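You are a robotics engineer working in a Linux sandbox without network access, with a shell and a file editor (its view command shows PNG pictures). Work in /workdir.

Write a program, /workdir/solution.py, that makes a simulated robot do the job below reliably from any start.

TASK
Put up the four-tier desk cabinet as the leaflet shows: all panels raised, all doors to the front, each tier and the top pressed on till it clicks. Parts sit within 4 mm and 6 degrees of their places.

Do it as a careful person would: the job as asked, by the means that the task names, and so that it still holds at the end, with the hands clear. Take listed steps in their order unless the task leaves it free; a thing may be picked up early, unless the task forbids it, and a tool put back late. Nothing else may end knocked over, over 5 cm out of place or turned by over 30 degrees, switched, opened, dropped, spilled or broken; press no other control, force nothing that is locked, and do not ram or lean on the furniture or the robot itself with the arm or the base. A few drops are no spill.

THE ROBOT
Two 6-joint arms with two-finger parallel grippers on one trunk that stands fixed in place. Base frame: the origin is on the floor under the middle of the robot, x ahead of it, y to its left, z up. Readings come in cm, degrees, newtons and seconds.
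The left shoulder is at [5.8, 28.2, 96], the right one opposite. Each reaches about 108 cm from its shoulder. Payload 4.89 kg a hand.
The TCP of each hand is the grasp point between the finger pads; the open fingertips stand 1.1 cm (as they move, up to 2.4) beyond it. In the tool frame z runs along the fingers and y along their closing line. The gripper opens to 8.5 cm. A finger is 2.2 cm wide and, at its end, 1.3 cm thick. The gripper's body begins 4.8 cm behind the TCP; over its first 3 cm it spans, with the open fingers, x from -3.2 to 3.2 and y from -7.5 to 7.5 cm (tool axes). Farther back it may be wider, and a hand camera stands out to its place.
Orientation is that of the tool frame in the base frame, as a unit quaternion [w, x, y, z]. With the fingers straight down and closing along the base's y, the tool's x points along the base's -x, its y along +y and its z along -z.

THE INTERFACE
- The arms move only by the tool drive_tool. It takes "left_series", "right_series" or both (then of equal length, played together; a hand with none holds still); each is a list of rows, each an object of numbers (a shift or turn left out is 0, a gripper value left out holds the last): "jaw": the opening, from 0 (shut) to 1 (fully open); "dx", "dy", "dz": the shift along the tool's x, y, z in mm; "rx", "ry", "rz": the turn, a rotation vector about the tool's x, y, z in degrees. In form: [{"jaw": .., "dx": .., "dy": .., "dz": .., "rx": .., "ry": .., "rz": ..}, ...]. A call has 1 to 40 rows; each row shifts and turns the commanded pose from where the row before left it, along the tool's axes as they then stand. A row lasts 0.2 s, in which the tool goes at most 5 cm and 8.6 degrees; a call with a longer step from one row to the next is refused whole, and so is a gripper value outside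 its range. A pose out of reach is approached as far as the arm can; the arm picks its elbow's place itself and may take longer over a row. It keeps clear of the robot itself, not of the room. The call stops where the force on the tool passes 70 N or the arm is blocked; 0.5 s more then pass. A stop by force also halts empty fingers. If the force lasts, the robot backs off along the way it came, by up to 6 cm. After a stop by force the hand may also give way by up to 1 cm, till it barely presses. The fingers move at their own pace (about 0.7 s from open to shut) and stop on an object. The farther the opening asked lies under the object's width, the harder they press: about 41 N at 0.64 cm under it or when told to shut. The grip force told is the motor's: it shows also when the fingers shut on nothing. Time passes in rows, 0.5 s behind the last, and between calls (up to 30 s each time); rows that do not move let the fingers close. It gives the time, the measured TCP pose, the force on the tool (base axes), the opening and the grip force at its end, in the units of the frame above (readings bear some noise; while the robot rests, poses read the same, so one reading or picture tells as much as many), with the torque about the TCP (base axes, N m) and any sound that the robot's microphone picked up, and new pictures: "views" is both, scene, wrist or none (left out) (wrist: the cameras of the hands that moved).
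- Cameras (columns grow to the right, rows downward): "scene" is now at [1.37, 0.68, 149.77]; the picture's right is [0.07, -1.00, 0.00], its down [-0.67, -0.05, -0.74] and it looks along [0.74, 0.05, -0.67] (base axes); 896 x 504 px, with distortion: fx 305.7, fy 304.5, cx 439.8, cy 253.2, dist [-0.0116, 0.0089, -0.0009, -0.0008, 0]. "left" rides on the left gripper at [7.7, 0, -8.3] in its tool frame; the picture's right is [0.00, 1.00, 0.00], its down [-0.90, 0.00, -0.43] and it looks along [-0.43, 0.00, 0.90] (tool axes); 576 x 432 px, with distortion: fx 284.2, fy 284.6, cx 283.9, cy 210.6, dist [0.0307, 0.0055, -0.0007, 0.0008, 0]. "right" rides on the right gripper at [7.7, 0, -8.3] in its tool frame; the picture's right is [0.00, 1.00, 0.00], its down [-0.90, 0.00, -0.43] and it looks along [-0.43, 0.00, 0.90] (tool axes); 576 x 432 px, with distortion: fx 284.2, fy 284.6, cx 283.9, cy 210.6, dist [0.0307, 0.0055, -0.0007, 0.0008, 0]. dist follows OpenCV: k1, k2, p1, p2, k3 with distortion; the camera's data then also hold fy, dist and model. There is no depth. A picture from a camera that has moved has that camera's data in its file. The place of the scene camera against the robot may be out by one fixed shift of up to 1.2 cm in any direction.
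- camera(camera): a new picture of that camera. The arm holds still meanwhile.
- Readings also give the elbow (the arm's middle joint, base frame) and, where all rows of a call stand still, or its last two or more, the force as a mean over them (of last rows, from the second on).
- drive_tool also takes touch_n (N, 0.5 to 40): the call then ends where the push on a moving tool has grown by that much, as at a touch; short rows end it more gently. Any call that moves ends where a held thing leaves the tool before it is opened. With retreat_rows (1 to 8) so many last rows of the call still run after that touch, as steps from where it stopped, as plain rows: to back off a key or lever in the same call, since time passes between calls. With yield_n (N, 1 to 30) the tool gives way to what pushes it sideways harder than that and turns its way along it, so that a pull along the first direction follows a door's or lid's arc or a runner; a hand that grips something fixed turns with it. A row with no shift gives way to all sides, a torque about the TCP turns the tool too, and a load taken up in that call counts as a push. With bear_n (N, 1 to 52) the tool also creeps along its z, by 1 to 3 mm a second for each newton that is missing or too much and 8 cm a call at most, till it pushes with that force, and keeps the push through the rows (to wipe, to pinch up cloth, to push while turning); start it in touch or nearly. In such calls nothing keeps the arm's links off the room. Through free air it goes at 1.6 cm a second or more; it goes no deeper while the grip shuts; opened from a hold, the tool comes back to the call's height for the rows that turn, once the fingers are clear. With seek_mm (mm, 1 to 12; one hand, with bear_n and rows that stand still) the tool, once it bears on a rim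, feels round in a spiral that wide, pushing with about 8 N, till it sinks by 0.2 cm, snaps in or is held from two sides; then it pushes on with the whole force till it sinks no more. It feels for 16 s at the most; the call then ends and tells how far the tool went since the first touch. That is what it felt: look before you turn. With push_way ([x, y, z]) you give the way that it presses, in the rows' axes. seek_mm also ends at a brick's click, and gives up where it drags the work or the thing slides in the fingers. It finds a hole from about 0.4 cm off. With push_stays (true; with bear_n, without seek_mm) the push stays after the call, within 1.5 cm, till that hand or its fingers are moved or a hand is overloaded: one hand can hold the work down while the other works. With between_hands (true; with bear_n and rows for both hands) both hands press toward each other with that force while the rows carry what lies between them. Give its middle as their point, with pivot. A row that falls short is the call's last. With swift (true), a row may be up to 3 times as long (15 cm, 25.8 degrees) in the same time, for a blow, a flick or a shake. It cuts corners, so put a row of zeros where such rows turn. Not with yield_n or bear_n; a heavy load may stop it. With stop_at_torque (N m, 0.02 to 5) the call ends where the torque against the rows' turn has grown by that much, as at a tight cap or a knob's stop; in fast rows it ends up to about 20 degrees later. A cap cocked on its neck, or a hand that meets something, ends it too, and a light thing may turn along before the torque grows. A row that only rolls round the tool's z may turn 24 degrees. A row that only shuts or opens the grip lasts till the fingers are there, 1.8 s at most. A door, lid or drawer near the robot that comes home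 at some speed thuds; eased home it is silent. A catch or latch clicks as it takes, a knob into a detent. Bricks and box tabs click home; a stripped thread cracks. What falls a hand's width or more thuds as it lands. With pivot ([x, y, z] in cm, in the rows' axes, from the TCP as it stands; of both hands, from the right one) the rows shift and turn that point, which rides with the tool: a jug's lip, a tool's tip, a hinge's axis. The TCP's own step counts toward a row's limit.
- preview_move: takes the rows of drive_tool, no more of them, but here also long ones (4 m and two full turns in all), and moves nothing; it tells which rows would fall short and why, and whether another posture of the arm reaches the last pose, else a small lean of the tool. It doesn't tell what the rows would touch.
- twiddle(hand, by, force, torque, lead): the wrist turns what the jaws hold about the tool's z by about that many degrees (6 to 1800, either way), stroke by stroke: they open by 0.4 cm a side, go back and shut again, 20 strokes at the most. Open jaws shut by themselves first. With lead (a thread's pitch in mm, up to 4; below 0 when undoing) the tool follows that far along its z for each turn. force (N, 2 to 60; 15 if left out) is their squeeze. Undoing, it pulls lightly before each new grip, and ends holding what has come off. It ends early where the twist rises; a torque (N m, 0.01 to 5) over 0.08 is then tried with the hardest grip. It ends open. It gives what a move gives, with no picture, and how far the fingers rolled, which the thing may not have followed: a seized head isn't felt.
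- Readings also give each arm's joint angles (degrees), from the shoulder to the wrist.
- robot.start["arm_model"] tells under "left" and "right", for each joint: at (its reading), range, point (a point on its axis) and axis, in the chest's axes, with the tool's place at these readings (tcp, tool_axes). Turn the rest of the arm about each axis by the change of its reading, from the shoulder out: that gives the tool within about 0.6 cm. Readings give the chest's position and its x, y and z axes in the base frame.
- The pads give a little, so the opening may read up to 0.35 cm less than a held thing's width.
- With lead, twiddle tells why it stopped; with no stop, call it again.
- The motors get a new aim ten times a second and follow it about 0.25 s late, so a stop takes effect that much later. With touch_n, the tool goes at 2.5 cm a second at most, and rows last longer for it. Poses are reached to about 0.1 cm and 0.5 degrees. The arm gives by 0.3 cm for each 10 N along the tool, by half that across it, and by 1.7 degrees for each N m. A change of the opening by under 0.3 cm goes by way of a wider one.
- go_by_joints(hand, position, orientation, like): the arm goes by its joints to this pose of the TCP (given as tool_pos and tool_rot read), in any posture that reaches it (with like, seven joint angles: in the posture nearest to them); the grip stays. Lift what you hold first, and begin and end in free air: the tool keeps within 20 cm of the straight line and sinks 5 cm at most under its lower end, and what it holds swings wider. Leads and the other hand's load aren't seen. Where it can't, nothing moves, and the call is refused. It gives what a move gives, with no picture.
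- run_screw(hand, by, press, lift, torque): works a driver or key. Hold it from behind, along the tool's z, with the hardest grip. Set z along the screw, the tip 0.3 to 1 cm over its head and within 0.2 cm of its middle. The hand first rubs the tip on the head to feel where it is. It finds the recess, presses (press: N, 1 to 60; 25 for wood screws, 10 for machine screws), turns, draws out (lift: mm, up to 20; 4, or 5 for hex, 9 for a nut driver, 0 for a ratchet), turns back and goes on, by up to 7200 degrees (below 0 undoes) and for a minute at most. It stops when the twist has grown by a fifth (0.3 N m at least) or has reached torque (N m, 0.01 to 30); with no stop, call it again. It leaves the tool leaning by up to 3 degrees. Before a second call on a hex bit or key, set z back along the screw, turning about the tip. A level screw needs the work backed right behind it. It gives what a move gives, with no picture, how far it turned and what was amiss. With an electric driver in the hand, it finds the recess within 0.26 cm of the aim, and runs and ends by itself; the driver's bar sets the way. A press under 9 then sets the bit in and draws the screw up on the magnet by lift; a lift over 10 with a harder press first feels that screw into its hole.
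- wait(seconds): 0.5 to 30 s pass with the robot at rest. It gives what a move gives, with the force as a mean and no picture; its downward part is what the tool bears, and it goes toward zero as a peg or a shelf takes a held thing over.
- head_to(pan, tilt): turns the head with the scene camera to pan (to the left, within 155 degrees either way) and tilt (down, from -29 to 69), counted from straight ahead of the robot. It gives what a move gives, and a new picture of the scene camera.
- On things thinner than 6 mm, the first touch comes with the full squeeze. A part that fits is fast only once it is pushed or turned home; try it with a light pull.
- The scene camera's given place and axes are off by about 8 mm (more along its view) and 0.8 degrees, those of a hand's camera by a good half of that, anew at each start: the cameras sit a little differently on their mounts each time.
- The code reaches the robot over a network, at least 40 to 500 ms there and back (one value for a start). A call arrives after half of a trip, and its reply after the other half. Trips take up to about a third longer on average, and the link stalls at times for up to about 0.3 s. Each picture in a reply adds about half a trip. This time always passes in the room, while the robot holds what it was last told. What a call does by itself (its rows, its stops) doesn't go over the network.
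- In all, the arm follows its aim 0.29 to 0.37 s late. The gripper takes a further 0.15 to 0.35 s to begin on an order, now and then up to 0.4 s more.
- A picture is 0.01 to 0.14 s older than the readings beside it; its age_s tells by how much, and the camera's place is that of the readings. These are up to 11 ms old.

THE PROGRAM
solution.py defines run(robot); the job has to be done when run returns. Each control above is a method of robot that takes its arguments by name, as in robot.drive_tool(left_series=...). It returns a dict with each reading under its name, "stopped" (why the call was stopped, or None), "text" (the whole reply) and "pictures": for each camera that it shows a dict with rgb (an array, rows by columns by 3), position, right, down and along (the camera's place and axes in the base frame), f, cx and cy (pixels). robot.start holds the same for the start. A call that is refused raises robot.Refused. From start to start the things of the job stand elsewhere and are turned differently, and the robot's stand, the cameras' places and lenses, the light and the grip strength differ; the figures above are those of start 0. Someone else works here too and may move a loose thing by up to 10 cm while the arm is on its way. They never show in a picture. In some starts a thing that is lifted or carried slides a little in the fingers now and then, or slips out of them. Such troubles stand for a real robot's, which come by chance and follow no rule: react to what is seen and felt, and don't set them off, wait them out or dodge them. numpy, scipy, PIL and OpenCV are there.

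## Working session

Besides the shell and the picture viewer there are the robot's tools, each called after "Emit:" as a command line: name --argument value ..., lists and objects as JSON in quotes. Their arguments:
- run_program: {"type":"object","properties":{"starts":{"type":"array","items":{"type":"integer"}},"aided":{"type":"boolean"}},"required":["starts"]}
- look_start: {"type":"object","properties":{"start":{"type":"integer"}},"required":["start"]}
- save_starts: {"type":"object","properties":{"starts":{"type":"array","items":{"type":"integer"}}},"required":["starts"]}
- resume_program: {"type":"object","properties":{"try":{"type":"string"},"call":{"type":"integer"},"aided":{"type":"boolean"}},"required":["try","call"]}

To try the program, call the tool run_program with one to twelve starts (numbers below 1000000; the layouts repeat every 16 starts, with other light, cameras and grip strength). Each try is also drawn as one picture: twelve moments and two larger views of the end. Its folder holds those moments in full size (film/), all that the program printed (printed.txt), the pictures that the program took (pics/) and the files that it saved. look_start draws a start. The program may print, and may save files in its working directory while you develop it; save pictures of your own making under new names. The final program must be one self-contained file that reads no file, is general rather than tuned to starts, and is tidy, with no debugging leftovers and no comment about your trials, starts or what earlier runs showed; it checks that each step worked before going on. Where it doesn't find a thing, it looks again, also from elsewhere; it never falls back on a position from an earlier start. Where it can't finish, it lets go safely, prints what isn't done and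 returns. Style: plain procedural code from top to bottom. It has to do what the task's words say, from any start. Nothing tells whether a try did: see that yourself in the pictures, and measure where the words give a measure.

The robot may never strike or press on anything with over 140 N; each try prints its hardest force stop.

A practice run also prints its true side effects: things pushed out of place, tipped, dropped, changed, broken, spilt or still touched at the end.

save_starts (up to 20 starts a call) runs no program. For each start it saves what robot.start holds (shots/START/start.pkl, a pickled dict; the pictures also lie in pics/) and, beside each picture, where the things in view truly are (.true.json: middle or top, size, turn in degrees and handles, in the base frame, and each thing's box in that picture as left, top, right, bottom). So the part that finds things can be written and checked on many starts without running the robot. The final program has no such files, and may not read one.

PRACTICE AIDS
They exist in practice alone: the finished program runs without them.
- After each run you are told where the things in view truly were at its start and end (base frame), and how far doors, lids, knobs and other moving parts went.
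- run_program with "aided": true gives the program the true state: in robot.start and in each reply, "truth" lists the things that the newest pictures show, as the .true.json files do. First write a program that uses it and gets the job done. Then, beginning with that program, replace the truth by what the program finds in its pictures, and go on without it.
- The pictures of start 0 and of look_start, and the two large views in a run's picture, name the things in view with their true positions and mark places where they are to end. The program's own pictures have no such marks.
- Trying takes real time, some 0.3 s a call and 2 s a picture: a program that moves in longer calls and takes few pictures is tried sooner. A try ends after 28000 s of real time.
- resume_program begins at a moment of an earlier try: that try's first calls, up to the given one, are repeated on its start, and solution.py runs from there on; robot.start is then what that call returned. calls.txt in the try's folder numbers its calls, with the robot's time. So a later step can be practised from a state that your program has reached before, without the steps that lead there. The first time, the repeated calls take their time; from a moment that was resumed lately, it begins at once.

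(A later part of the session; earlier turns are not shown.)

Emit:
run_program --starts '[0]' --aided true

```text
start 0: the program ran to its end; ended at 364 s after 201 calls; force stops 0; side effects: none; picture: runs/010_start0/film.png
truly, at the start (base frame, cm): white desk tier middle [76.1, 1.2, 75.2], turned -81.0 degrees; blue desk tier middle [71.0, 25.8, 75.2], turned -88.0 degrees; green desk tier middle [73.4, -21.7, 75.2], turned -90.0 degrees; pink desk tier middle [95.2, 27.1, 75.2], turned -82.0 degrees; desk cabinet top middle [91.4, -23.5, 75.3], turned -90.0 degrees; green desk tier door frame middle [69.2, -21.7, 75.2], turned to -0.0 degrees (shut 0.0, open 90.0); green desk tier left door middle [69.7, -17.7, 75.3], turned to -0.0 degrees (shut 0.0, open 95.0); green desk tier right door middle [69.6, -25.8, 75.3], turned to -0.0 degrees (shut 0.0, open 95.0); blue desk tier left door middle [67.2, 29.7, 75.3], turned to -0.0 degrees (shut 0.0, open 95.0); blue desk tier door frame middle [66.9, 25.7, 75.2], turned to -0.0 degrees (shut 0.0, open 90.0); green desk tier left side panel middle [73.4, -15.5, 75.8], turned to -0.0 degrees (shut 0.0, open 90.0); blue desk tier right door middle [67.5, 21.6, 75.3], turned to -0.0 degrees (shut 0.0, open 95.0); blue desk tier left side panel middle [70.8, 32.0, 75.8], turned to -0.0 degrees (shut 0.0, open 90.0); green desk tier right side panel middle [73.3, -28.0, 75.8], turned to -0.0 degrees (shut 0.0, open 90.0); blue desk tier right side panel middle [71.3, 19.6, 75.8], turned to -0.0 degrees (shut 0.0, open 90.0); blue desk tier back panel middle [74.9, 25.9, 75.2], turned to -0.0 degrees (shut 0.0, open 90.0)
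truly, at the end (base frame, cm): white desk tier middle [76.3, 1.2, 75.2], turned -90.0 degrees; blue desk tier middle [76.3, 1.2, 82.8], turned -90.0 degrees; green desk tier middle [73.4, -21.7, 75.2], turned -90.0 degrees; pink desk tier middle [95.2, 27.1, 75.2], turned -82.0 degrees; desk cabinet top middle [91.4, -23.5, 75.3], turned -90.0 degrees; blue desk tier door frame middle [69.0, 1.2, 85.9], turned to 90.0 degrees (shut 0.0, open 90.0); blue desk tier right door middle [69.0, -2.8, 86.3], turned to 0.0 degrees (shut 0.0, open 95.0); blue desk tier left door middle [69.0, 5.2, 86.3], turned to 0.0 degrees (shut 0.0, open 95.0); blue desk tier right side panel middle [76.3, -8.2, 86.5], turned to 90.0 degrees (shut 0.0, open 90.0); blue desk tier left side panel middle [76.2, 10.7, 86.5], turned to 90.0 degrees (shut 0.0, open 90.0); blue desk tier back panel middle [83.5, 1.3, 86.2], turned to 89.9 degrees (shut 0.0, open 90.0); white desk tier right door middle [69.0, -2.9, 78.7], turned to 0.0 degrees (shut 0.0, open 95.0); white desk tier left door middle [68.9, 5.2, 78.7], turned to 0.0 degrees (shut 0.0, open 95.0); white desk tier door frame middle [69.0, 1.2, 78.3], turned to 90.0 degrees (shut 0.0, open 90.0); white desk tier right side panel middle [76.3, -8.2, 78.9], turned to 90.0 degrees (shut 0.0, open 90.0); white desk tier left side panel middle [76.2, 10.7, 78.9], turned to 90.0 degrees (shut 0.0, open 90.0)
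truly, parts that move: green desk tier door frame turns from 0 (shut) to 90 (open) degrees: -0 at the start, -0 to -0 on the way, -0 at the end; green desk tier left door turns from 0 (shut) to 95 (open) degrees: -0 at the start, -0 to -0 on the way, -0 at the end; green desk tier right door turns from 0 (shut) to 95 (open) degrees: -0 at the start, -0 to -0 on the way, -0 at the end; blue desk tier left door turns from 0 (shut) to 95 (open) degrees: -0 at the start, -0 to -0 on the way, 0 at the end; blue desk tier door frame turns from 0 (shut) to 90 (open) degrees: -0 at the start, -0 to 90 on the way, 90 at the end; green desk tier left side panel turns from 0 (shut) to 90 (open) degrees: -0 at the start, -0 to -0 on the way, -0 at the end; blue desk tier right door turns from 0 (shut) to 95 (open) degrees: -0 at the start, -0 to -0 on the way, 0 at the end; blue desk tier left side panel turns from 0 (shut) to 90 (open) degrees: -0 at the start, -0 to 90 on the way, 90 at the end
 ([71.0, 40.0, 75.2], -90.0, 0, [74.0, 76.4]) bp=-0 df=-0 ld=-0 lsp=52.5 rd=-0 rsp=90
   T blue ([71.0, 40.0, 75.2], -90.0, 0, [74.0, 76.4]) bp=-0 df=-0 ld=-0 lsp=90 rd=-0 rsp=90
RES back 64 60.9
 l [78.12 40.   81.55] z [-0.3   0.   -0.96] F [-0.6, 0.6, -0.4] op 3.8 0.1 heard: thud
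RES back 61 -0.0
 l [77.82 39.89 81.46] z [-0.24 -0.   -0.97] F [0.3, 0.6, 0.0] op 3.84 0.0 heard: thud
RES back 58 -0.0
   T blue ([71.7, 40.0, 75.2], -90.0, 0, [74.0, 76.4]) bp=61 df=-0 ld=-0 lsp=90 rd=-0 rsp=90
   T blue ([71.7, 40.0, 75.2], -90.0, 0, [74.0, 76.4]) bp=90 df=-0 ld=-0 lsp=90 rd=-0 rsp=90
RES front 64 64.0
RES front 61 60.8
RES front 58 57.8
   T blue ([71.5, 40.0, 75.2], -90.0, 0, [74.0, 76.4]) bp=90 df=67.7 ld=-0 lsp=90 rd=-0 rsp=90
   T blue ([71.5, 40.0, 75.2], -90.0, 0, [74.0, 76.4]) bp=90 df=90 ld=0 lsp=90 rd=0 rsp=90
wall l [68.1  49.48 81.54] z [ 0.26  0.   -0.97] F [-0.7, 0.2, 0.7] op 2.22 0.1
held l [68.1  49.48 81.54] z [ 0.26 -0.   -0.97] F [-1.2, -0.3, 3.3] op 0.41 37.3
carried l [72.61 10.72 91.69] z [ 0.26  0.   -0.97] F [0.3, 0.2, -1.0] op 0.41 37.2
   T blue ([76.1, 1.3, 85.3], -90.0, 0, [84.0, 86.6]) bp=90 df=90 ld=0 lsp=90 rd=0 rsp=90
set l [72.73 10.71 89.16] z [ 0.26 -0.   -0.97] F [1.1, -0.4, 0.8] op 0.41 36.8 heard: snap stopped in row 17 (left hand): the force on the tool changed by as much as was asked; the commanded pose now l
   T blue ([76.2, 1.3, 82.8], -90.0, 0, [81.6, 84.0]) bp=90 df=90 ld=0 lsp=90 rd=0 rsp=90
   T white ([76.2, 1.3, 75.2], -90.0, 0, [74.0, 76.4]) bp=90 df=90 ld=0 lsp=90 rd=0
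open l [72.73 10.58 89.16] z [ 0.26 -0.   -0.97] F [-0.4, 0.3, 0.1] op 2.22 0.0
away l [72.72 10.77 95.63] z [ 0.25  0.01 -0.97] F [0.8, 1.0, -0.6] op 2.22 0.1
   T blue ([76.2, 1.3, 82.8], -90.0, 0, [81.6, 84.0]) bp=90 df=90 ld=0 lsp=89.9 rd=0 rsp=90
floor l [75.85  1.35 85.04] z [ 0.17  0.   -0.99] F [0.8, 0.0, 1.2] op 0.0 33.4 stopped in row 19 (left hand): the force on the tool changed by as much as was asked; the commanded pose now l
press10 l [75.85  1.35 85.03] z [ 0.17  0.   -0.98] F [-2.2, 1.2, 10.5] op 0.0 30.7
press20 l [75.85  1.34 85.03] z [ 0.17  0.   -0.98] F [-3.5, 2.1, 20.2] op 0.0 30.9
press30 l [75.85  1.34 85.02] z [ 0.18  0.   -0.98] F [-5.6, 3.9, 29.5] op 0.0 30.4
press40 l [75.86  1.33 85.02] z [ 0.18  0.   -0.98] F [-7.9, 4.8, 39.2] op 0.0 31.2
press50 l [75.87  1.33 85.01] z [ 0.18  0.   -0.98] F [-10.0, 5.9, 50.1] op 0.0 30.0
   T blue ([76.3, 1.2, 82.8], -90.0, 0, [81.6, 84.0]) bp=89.9 df=90 ld=0 lsp=90 rd=0 rsp=90
```

```bash
cd /workdir; d=$(ls -d runs/* | tail -1); echo $d; grep "RES\|reach\|heard" $d/printed.txt | cut -c1-200; tail -1 $d/calls.txt
```

```text
runs/010_start0
RES lean 45 corner height -0.0010131227188594494 cam 2.7686818942372753
RES lean 52 corner height 0.035086251375403776 cam 1.2916647700146768
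RES lean 60 corner height 1.2323380332606888 cam 0.8004126283081803
RES back 64 60.9
 l [78.12 40.   81.55] z [-0.3   0.   -0.96] F [-0.6, 0.6, -0.4] op 3.8 0.1 heard: thud
RES back 61 -0.0
 l [77.82 39.89 81.46] z [-0.24 -0.   -0.97] F [0.3, 0.6, 0.0] op 3.84 0.0 heard: thud
RES back 58 -0.0
RES front 64 64.0
RES front 61 60.8
RES front 58 57.8
set l [72.73 10.71 89.16] z [ 0.26 -0.   -0.97] F [1.1, -0.4, 0.8] op 0.41 36.8 heard: snap stopped in row 17 (left hand): the force on the tool changed by as much as was asked; the commanded pose now
201 363.6 s camera
```

```bash
cd /workdir && ls && cat dev/lib.py dev/mech.py dev/e9.py dev/geo.py
```

```text
dev
pics
runs
shots
solution.py
start0
import numpy as np, cv2, pickle
from scipy.spatial.transform import Rotation as Rot
np.set_printoptions(precision=2, suppress=True, linewidth=200)
DOWN = np.diag([-1.0, 1.0, -1.0])
S = {}
def Rx(d): return Rot.from_euler('x', d, degrees=True).as_matrix()
def Ry(d): return Rot.from_euler('y', d, degrees=True).as_matrix()
def Rz(d): return Rot.from_euler('z', d, degrees=True).as_matrix()
def init(robot):
    S['robot'] = robot; S['r'] = robot.start; S['n']=0
def pose(hand, r=None):
    r = r or S['r']
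    q = r[hand + '_tool_rot']
    return np.array(r[hand + '_tool_pos'], float), Rot.from_quat([q[1], q[2], q[3], q[0]]).as_matrix()
def rows_for(p, R, way, step=4.5, turn=8.0):
    rows = []
    for w in way:
        p1, R1 = np.array(w[0], float), w[1]
        rv = Rot.from_matrix(R.T @ R1).as_rotvec(degrees=True)
        n = max(1, int(np.ceil(max(np.linalg.norm(p1 - p) / step, np.linalg.norm(rv) / turn))))
        d = (p1 - p) / n
        for i in range(n):
            s = R.T @ d * 10
            row = dict(dx=float(s[0]), dy=float(s[1]), dz=float(s[2]), rx=float(rv[0] / n), ry=float(rv[1] / n), rz=float(rv[2] / n))
            if len(w) > 2 and w[2] is not None: row['jaw'] = float(w[2])
            rows.append(row)
            R = R @ Rot.from_rotvec(rv / n, degrees=True).as_matrix()
        p = p1
    return rows
def report(hand, tag=''):
    if not tag and not S['r']['stopped'] and 'heard' not in S['r']['text'] and 'reach' not in S['r']['text']: return
    r = S['r']; p, R = pose(hand)
    extra = [l[:110] for l in r['text'].split('\n') if not l.startswith(('left_', 'right_', 'chest', 'head pan', 'clock', 'truth', 'left joints', 'right joints'))]
    print(tag, hand[0], p, 'z', R[:, 2], 'F', r[hand + '_wrist_force'], 'op', r[hand + '_opening'], r[hand + '_finger_force'], *extra)
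def move(hand, way, step=4.5, turn=8.0, tag='', **kw):
    p, R = pose(hand)
    rows = rows_for(p, R, way, step, turn)
    for i in range(0, len(rows), 40):
        S['r'] = S['robot'].drive_tool(**{hand + '_series': rows[i:i + 40]}, **kw)
        if S['r']['stopped']: break
    report(hand, tag)
    return S['r']
def jaw(hand, cm, tag=''):
    S['r'] = S['robot'].drive_tool(**{hand + '_series': [dict(jaw=cm / 8.5)]})
    report(hand, tag)
def snap(cam, name):
    r = S['robot'].camera(camera=cam)
    pic = r['pictures'][cam]
    pickle.dump(dict(pic=pic, truth=r.get('truth'), state={k: v for k, v in S['r'].items() if k != 'pictures'}), open(name + '.pkl', 'wb'))
    cv2.imwrite(name + '.png', pic['rgb'][:, :, ::-1])
    return r
def cam_pose(hand, target, dist, R):
    """TCP place at which the hand's camera looks at target from dist with tool axes R."""
    pic = S['robot'].start['pictures'].get(hand)
    if 'mount' + hand not in S:
        if pic is None: pic = S['robot'].camera(camera=hand)['pictures'][hand]; p0, R0 = pose(hand)
        else: p0, R0 = pose(hand, S['robot'].start)
        S['mount' + hand] = (R0.T @ (pic['position'] - p0), R0.T @ pic['along'])
    c, a = S['mount' + hand]
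    return np.array(target) - dist * (R @ a) - R @ c
def truth(name, r):
    for t in r['truth'] if isinstance(r['truth'], list) else r['truth']['things']:
        if t['name'] == name: return t
def frame_of(name, r):
    t = truth(name, r)
    return np.array([t['centre'][0], t['centre'][1], t['foot_top_z'][0]]), Rz(t['yaw'] + 90)
def tell(colour, cam='scene', name=None):
    r = snap(cam, name) if name else S['robot'].camera(camera=cam)
    out = []
    for t in r['truth']:
        if t['name'].startswith(colour):
            out.append('%s=%g' % (''.join(w[0] for w in t['name'].split()[3:]), t['now']) if 'now' in t else str((t['centre'], t['yaw'], t['tilt'], t['foot_top_z'])))
    print('   T', colour, *sorted(out))
    return r
def tip(w): return 2.4 - (5.7 - np.sqrt(5.7**2 - max(w / 2 - 0.6, 0)**2))
UP=np.array([0,0,1.0])
def tool(F, lean, roll=0): return F@Rx(roll)@Ry(-lean)@DOWN
def goto(hand, p, R, clear=None, tag=''):
    p0,R0=pose(hand)
    way=[]
    if clear is not None:
        if p0[2]<clear: way.append(([p0[0],p0[1],clear],R0))
        way.append(([p[0],p[1],max(clear,p[2])],R))
    return move(hand,way+[(p,R)],tag=tag)
def park(hand):
    s=1 if hand=='left' else -1
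    goto(hand,[55,38*s,112],tool(np.eye(3),10),clear=S['clear'])
def locate(hand,name,guess,dz=0):
    C,F=guess
    R=tool(F,5)
    goto(hand,cam_pose(hand,C+[0,0,2],27+dz,R),R,clear=C[2]+13)
    S['n']+=1
    r=tell(name.split()[0],hand,'v%03d'%S['n'])
    t=truth(name,r)
    piv=[truth(name+' '+n,r) for n in ['left side panel','right side panel']]
    C,F=frame_of(name,r)
    if all(piv):
        d=np.array(piv[0]['pivot'])-piv[1]['pivot']; F=Rz(np.degrees(np.arctan2(-d[0],d[1])))
    return C,F
# hinge, inward, length, tab place, tab width, panel face height
PANELS={'right':([0,-9.45,1.7],[0,1,0],6.4),'left':([0,9.45,1.7],[0,-1,0],6.4),'back':([7.3,0,1.2],[-1,0,0],6.9),'front':([-7.3,0,1.2],[1,0,0],6.9)}
def grip_pose(C,F,panel,lean):
    R=tool(F,lean); s,c=np.sin(np.radians(lean)),np.cos(np.radians(lean))
    if panel in('left','right'): T=[0.0,5.0 if panel=='left' else -5.0,2.2+1.1*abs(s)]; w=0.5
    elif panel=='back': T=[2.25+1.1*c,0,1.7+1.1*s]; w=2.4
    else: T=[-3.05,0,1.7+1.1*abs(s)]; w=1.5
    return C+F@T-tip(w)*R[:,2],R,w
def pinch(hand,C,F,panel,lean):
    P,R,w=grip_pose(C,F,panel,lean)
    move(hand,[(P+5*UP,R,(w+1.6)/8.5),(P+1.8*UP,R)])
    move(hand,[(P,R)],step=0.4,touch_n=6,tag='')
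    jaw(hand,w-0.5,tag='')
    return P,R,w
TABS={'left':(4.45,2.8),'right':(4.45,2.8),'back':(4.6,2.4),'front':(4.25,1.6)}
def swing_pose(C,F,panel,R0,theta,phi,w):
    H,inw,L=PANELS[panel]; H=C+F@H; inw=F@inw; axis=np.cross(inw,UP)
    t=np.radians(theta); d=TABS[panel][0]
    Q=H+d*(np.cos(t)*inw+np.sin(t)*UP)+1.0*(np.cos(t)*UP-np.sin(t)*inw)+0.1*UP*min(1,theta/20)
    R=Rot.from_rotvec(axis*(theta-phi),degrees=True).as_matrix()@R0
    side=R[:,0]*np.sign(R0[:,0]@inw)
    return Q+(0.4-tip(w))*R[:,2]-(1.1-0.4)*side,R
def raise_panel(hand,C,F,panel):
    H,inw,L=PANELS[panel]; H=C+F@H; inw=F@inw; axis=np.cross(inw,UP)
    w=TABS[panel][1]
    R0=F@DOWN if panel in('back','front') else F@Rz(-90 if hand=='left' else 90)@DOWN
    phi,rigid,lift,tilt2={'left':(25,54,54,8),'right':(25,54,54,8),'back':(44,67,67,20),'front':(20,68,68,0)}[panel]
    P,R=swing_pose(C,F,panel,R0,0,phi,w)
    move(hand,[(P+7*UP,R,(w+1.6)/8.5),(P+1.8*UP,R)])
    move(hand,[(P,R)],step=0.4,touch_n=6,tag='')
    jaw(hand,w-0.5,tag='')
    move(hand,[swing_pose(C,F,panel,R0,a,phi,w) for a in np.linspace(0,rigid,14)[1:]],tag='')
    if rigid<lift:
        jaw(hand,S['r'][hand+'_opening']-0.02,tag='weak')
        move(hand,[swing_pose(C,F,panel,R0,a,phi+a-rigid,w) for a in np.linspace(rigid,lift,8)[1:]],tag='lifted2')
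    for a in S.get('probe',{}).get(panel,[]):
        move(hand,[swing_pose(C,F,panel,R0,a,phi,w)]); jaw(hand,w+1.4); S['robot'].wait(seconds=1.5)
        key=S['name']+{'back':' back panel','front':' door frame'}[panel]
        a1=truth(key,S['robot'].camera(camera=hand))['now']; print('RES',panel,a,a1)
        if a1<a-6: move(hand,[swing_pose(C,F,panel,R0,b,phi,w) for b in np.linspace(a,a1,10)]); a=a1
        jaw(hand,w-0.5)
        move(hand,[swing_pose(C,F,panel,R0,b,phi,w) for b in np.linspace(a,lift,10)])
    jaw(hand,w+1.4)
    p,R=pose(hand)
    tell(S['name'].split()[0],hand)
    R2=Rot.from_rotvec(axis*-tilt2,degrees=True).as_matrix()@R0
    face=R2[:,0]*np.sign(-R2[:,0]@inw)
    def at2(a):
        a=np.radians(a)
        e=H+L*(np.cos(a)*inw+np.sin(a)*UP)+0.17*(np.sin(a)*inw-np.cos(a)*UP)
        return e-1.1*face-(2.4-1.0)*R2[:,2]
    q=at2(lift-8)+0.6*inw
    top=C[2]+13
    Rm=R0 if panel=='back' else R
    move(hand,[([*(p[:2]+2.4*(R[:2,2]-Rm[:2,2])),top],Rm),([*q[:2],top],R2,0),([*q[:2],top],R2),(q+2.5*UP,R2)])
    move(hand,[(q,R2)],step=0.6,touch_n=6,tag='')
    move(hand,[(at2(a),R2) for a in np.linspace(lift-8,85,10)],tag='')
    q=at2(85)+0.8*inw
    move(hand,[(q,R2),(q+4*UP,R2)])
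def erect(hands,name,fr):
    S['name']=name
    for panel in hands:
        hand=hands[panel]
        other='left' if hand=='right' else 'right'
        if abs(pose(other)[0][1]-fr[0][1])<30 and pose(other)[0][0]>58: park(other)
        fr=locate(hand,name,fr)
        raise_panel(hand,*fr,panel)
    return locate(hand,name,fr)
def drag(hand,name,fr,to):
    C,F=locate(hand,name,fr)
    P,R,w=pinch(hand,C,F,hand,22)
    C2,F2=to
    P2,R2,_=grip_pose(C2,F2,hand,22)
    move(hand,[(P+0.15*UP,R),(P2+0.15*UP,R2)],step=1.5,turn=3,tag='dragged')
    jaw(hand,2)
    move(hand,[(P2+5*UP,R2)])
    return to
def wall_pose(C,F,hand):
    R=tool(F,15)
    return C+F@[-2.9,9.45 if hand=='left' else -9.45,5.2]-2.4*R[:,2],R
def take(hand,C,F):
    P,R=wall_pose(C,F,hand)
    goto(hand,P+7*UP,R,clear=C[2]+15)
    jaw(hand,2.2)
    move(hand,[(P+3.5*UP,R)])
    move(hand,[(P,R)],step=0.5,touch_n=6,tag='wall')
    jaw(hand,0,tag='held')
    return P,R
def carry(hand,name,fr,to,over,look=True):
    P,R=take(hand,*fr)
    P2,R2=wall_pose(*to,hand)
    z=P2[2]+over
    move(hand,[([*P[:2],z],R),([*P2[:2],z],R2)],step=2,turn=3,tag='carried')
    S['n']+=1
    tell(name.split()[0],hand,'c%03d'%S['n'])
    return P2,R2
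def run(robot):
    init(robot); S['clear']=90
    for h in ['left','right']: cam_pose(h,[0,0,0],1,DOWN)
    h='left'; I=np.eye(3)
    for lean in [45,52,60]:
        R=tool(I,lean)
        goto('right',[76,-42,81],R,clear=88); jaw('right',4)
        move('right',[([76,-42,75],R)],step=0.3,touch_n=4)
        p,R=pose('right'); T=p+tip(4)*R[:,2]
        print('RES lean',lean,'corner height',(T+1.1*R[:,0])[2]-74,'cam',(p+R@[7.7,0,-8.3])[2]-74)
    park('right')
    W0=frame_of('white desk tier',robot.start); B=frame_of('blue desk tier',robot.start)
    S['rigid']=70
    order=dict(right='left',left='left',back='left',front='left')
    B=drag(h,'blue desk tier',B,(np.array([71,40,74]),I))
    W=drag(h,'white desk tier',W0,(np.array([72,15,74]),I))
    W=erect(order,'white desk tier',W)
    P,R=carry(h,'white desk tier',W,(W0[0],I),1.5)
    move(h,[(P-0.5*UP,R)],step=0.3,touch_n=4,tag='set')
    jaw(h,2.2); move(h,[(P+6*UP,R)])
    W=locate(h,'white desk tier',(W0[0],I))
    S['probe']=dict(back=[64,61,58],front=[64,61,58])
    B=erect(order,'blue desk tier',B)
    P,R=carry(h,'blue desk tier',B,(W[0]+8.1*UP,W[1]),2)
    move(h,[(P-1.5*UP,R)],step=0.2,touch_n=4,tag='set')
    tell('blue',h,'set'); tell('white','right','setr')
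    jaw(h,2.2,tag='open'); move(h,[(P+6*UP,R)],tag='away')
    locate(h,'blue desk tier',(W[0]+8*UP,W[1]))
    for f in [10,20,30,40,50]:
        C,F=W[0]+7.7*UP,W[1]; R=tool(F,10)
        if f==10:
            jaw(h,0); goto(h,C+[0,0,4]-2.4*R[:,2],R,clear=C[2]+14)
            move(h,[(C-2.4*R[:,2],R)],step=0.2,touch_n=4,tag='floor')
        S['r']=robot.drive_tool(left_series=[{}]*8,bear_n=f,push_way=list(R.T@-UP)); report(h,'press%d'%f)
    p,R=pose(h); move(h,[(p+12*UP,R)])
    locate(h,'blue desk tier',(W[0]+8*UP,W[1]))
import numpy as np, cv2, pickle
from scipy.spatial.transform import Rotation as Rot
from scipy.optimize import least_squares
np.set_printoptions(precision=2, suppress=True, linewidth=200)
def Rz(d): return Rot.from_euler('z', d, degrees=True).as_matrix()
def project(P,pic,corr=np.zeros(6)):
    Rc=np.array([pic['right'],pic['down'],pic['along']])
    q=(np.atleast_2d(P)-pic['position'])@Rc.T
    q=(q-corr[:3])@Rot.from_rotvec(corr[3:],degrees=True).as_matrix()
    x,y=q[:,0]/q[:,2],q[:,1]/q[:,2]
    k1,k2,p1,p2,k3=pic['dist']; r2=x*x+y*y; g=1+r2*(k1+r2*(k2+r2*k3))
    return np.stack([pic['f']*(x*g+2*p1*x*y+p2*(r2+2*x*x))+pic['cx'],pic['fy']*(y*g+p1*(r2+2*y*y)+2*p2*x*y)+pic['cy']],1)
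```

```bash
cd /workdir && ls runs runs/010_start0 runs/010_start0/pics | head -100; ls shots/0 shots/0/pics; cat shots/0/pics/*right*.true.json | head -80
```

```text
runs:
002_start0
003_start0
004_start0
005_start0
006_start0
006_start3
007_start0
008_start0
009_start0
010_start0

runs/010_start0:
c008.pkl
c008.png
c015.pkl
c015.png
calls.txt
film
film.png
pics
printed.txt
set.pkl
set.png
setr.pkl
setr.png
solution.py
v001.pkl
v001.png
v002.pkl
v002.png
v003.pkl
v003.png
v004.pkl
v004.png
v005.pkl
v005.png
v006.pkl
v006.png
v007.pkl
v007.png
v009.pkl
v009.png
v010.pkl
v010.png
v011.pkl
v011.png
v012.pkl
v012.png
v013.pkl
v013.png
v014.pkl
v014.png
v016.pkl
v016.png
v017.pkl
v017.png

runs/010_start0/pics:
000_left.json
000_left.png
000_right.json
000_right.png
000_scene.json
000_scene.png
015_left.json
015_left.png
026_left.json
026_left.png
036_left.json
036_left.png
044_left.json
044_left.png
052_left.json
052_left.png
060_left.json
060_left.png
068_left.json
068_left.png
075_left.json
075_left.png
083_left.json
083_left.png
090_left.json
090_left.png
097_left.json
097_left.png
105_left.json
105_left.png
111_left.json
111_left.png
113_left.json
113_left.png
120_left.json
120_left.png
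127_left.json
127_left.png
134_left.json
134_left.png
141_left.json
shots/0:
pics
start.pkl

shots/0/pics:
000_left.json
000_left.png
000_left.true.json
000_right.json
000_right.png
000_right.true.json
000_scene.json
000_scene.png
000_scene.true.json
{"time_s": 0.0, "things": [{"name": "white desk tier", "centre": [76.1, 1.2, 75.2], "size": [20.0, 15.6, 2.4], "yaw": -81.0, "tilt": 0, "foot_top_z": [74.0, 76.4], "box": [354, 242, 506, 347]}, {"name": "blue desk tier", "centre": [71.0, 25.8, 75.2], "size": [20.0, 15.6, 2.4], "yaw": -88.0, "tilt": 0, "foot_top_z": [74.0, 76.4], "box": [508, 221, 585, 320]}, {"name": "green desk tier", "centre": [73.4, -21.7, 75.2], "size": [20.0, 15.6, 2.4], "yaw": -90.0, "tilt": 0, "foot_top_z": [74.0, 76.4], "box": [202, 235, 348, 327]}, {"name": "pink desk tier", "centre": [95.2, 27.1, 75.2], "size": [20.0, 15.6, 2.4], "yaw": -82.0, "tilt": 0, "foot_top_z": [74.0, 76.4], "box": [517, 341, 587, 356]}, {"name": "desk cabinet top", "centre": [91.4, -23.5, 75.3], "size": [20.0, 15.6, 2.7], "yaw": -90.0, "tilt": 0, "foot_top_z": [74.0, 76.7], "box": [206, 327, 326, 392]}, {"name": "green desk tier door frame", "centre": [69.2, -21.7, 75.2], "handles": [[72.7, -21.7, 75.2]], "moves": "turns", "axis": [0.0, -1.0, 0.0], "pivot": [66.1, -21.7, 75.2], "now": -0.0, "shut_open": [0.0, 90.0], "box": [211, 242, 339, 281]}, {"name": "green desk tier left door", "centre": [69.7, -17.7, 75.3], "handles": [[70.3, -21.2, 76.2]], "moves": "turns", "axis": [-1.0, 0.0, 0.0], "pivot": [67.0, -13.5, 75.2], "now": -0.0, "shut_open": [0.0, 95.0], "box": [276, 248, 334, 277]}, {"name": "green desk tier right door", "centre": [69.6, -25.8, 75.3], "handles": [[70.3, -22.2, 76.2]], "moves": "turns", "axis": [1.0, 0.0, 0.0], "pivot": [67.0, -29.9, 75.2], "now": -0.0,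 "shut_open": [0.0, 95.0], "box": [216, 248, 275, 277]}, {"name": "blue desk tier left door", "centre": [67.2, 29.7, 75.3], "handles": [[68.0, 26.2, 76.2]], "moves": "turns", "axis": [-1.0, -0.04, 0.0], "pivot": [64.4, 33.8, 75.2], "now": -0.0, "shut_open": [0.0, 95.0]}, {"name": "blue desk tier door frame", "centre": [66.9, 25.7, 75.2], "handles": [[70.4, 25.8, 75.2]], "moves": "turns", "axis": [0.04, -1.0, 0.0], "pivot": [63.8, 25.5, 75.2], "now": -0.0, "shut_open": [0.0, 90.0], "box": [543, 229, 584, 271]}, {"name": "green desk tier left side panel", "centre": [73.4, -15.5, 75.8], "handles": [[73.4, -16.7, 76.7]], "moves": "turns", "axis": [-1.0, 0.0, 0.0], "pivot": [73.4, -12.3, 75.7], "now": -0.0, "shut_open": [0.0, 90.0], "box": [295, 243, 344, 323]}, {"name": "blue desk tier right door", "centre": [67.5, 21.6, 75.3], "handles": [[68.0, 25.2, 76.2]], "moves": "turns", "axis": [1.0, 0.04, 0.0], "pivot": [65.0, 17.4, 75.2], "now": -0.0, "shut_open": [0.0, 95.0], "box": [545, 234, 584, 267]}, {"name": "blue desk tier left side panel", "centre": [70.8, 32.0, 75.8], "handles": [[70.9, 30.8, 76.7]], "moves": "turns", "axis": [-1.0, -0.04, 0.0], "pivot": [70.7, 35.2, 75.7], "now": -0.0, "shut_open": [0.0, 90.0]}, {"name": "green desk tier right side panel", "centre": [73.3, -28.0, 75.8], "handles": [[73.3, -26.7, 76.7]], "moves": "turns", "axis": [1.0, 0.0, 0.0], "pivot": [73.3, -31.2, 75.7], "now": -0.0, "shut_open": [0.0, 90.0], "box": [207, 243, 257, 323]}, {"name": "blue desk tier right side panel", "centre": [71.3, 19.6, 75.8], "handles": [[71.2, 20.8, 76.7]], "moves": "turns", "axis": [1.0, 0.04, 0.0], "pivot": [71.4, 16.4, 75.7], "now": -0.0, "shut_open": [0.0, 90.0], "box": [526, 229, 585, 316]}, {"name": "blue desk tier back panel", "centre": [74.9, 25.9, 75.2],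 "handles": [[73.7, 25.9, 76.2]], "moves": "turns", "axis": [-0.04, 1.0, 0.0], "pivot": [78.3, 26.1, 75.2], "now": -0.0, "shut_open": [0.0, 90.0], "box": [526, 273, 585, 313]}]}
```

View /workdir/runs/010_start0/film.png

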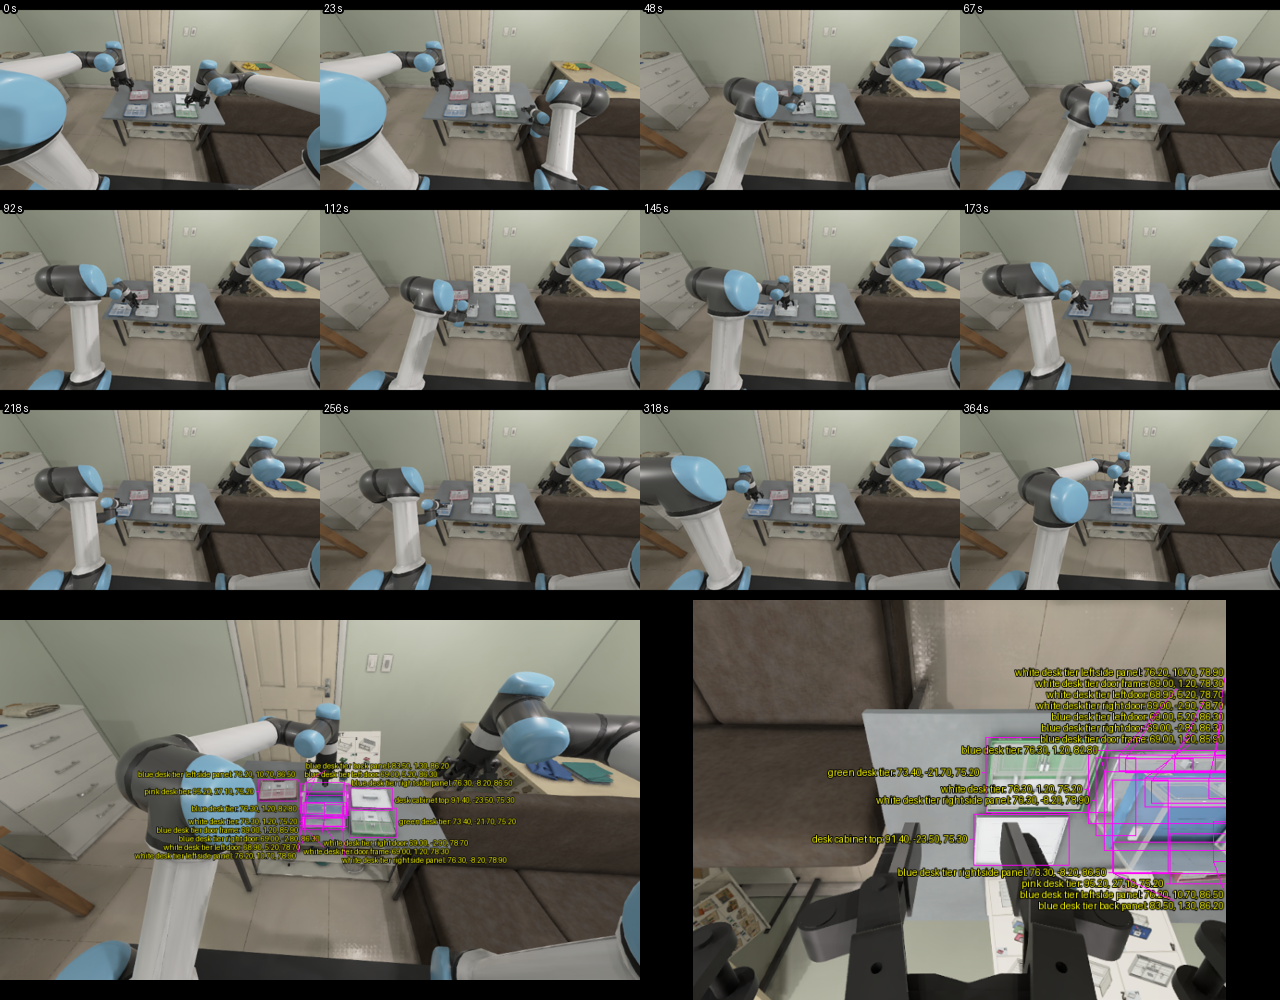

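```bash
cd /workdir && python -c "
import cv2,numpy as np
fs=['v001','v002','v003','v004','v005','v006','v007','c008','v009','v014','c015','v016']
ims=[cv2.imread('runs/010_start0/%s.png'%f) for f in fs]
rows=[np.hstack(ims[i:i+3]) for i in range(0,12,3)]
cv2.imwrite('pics/m1.png',np.vstack(rows))
"
```

```text
(no output)
```

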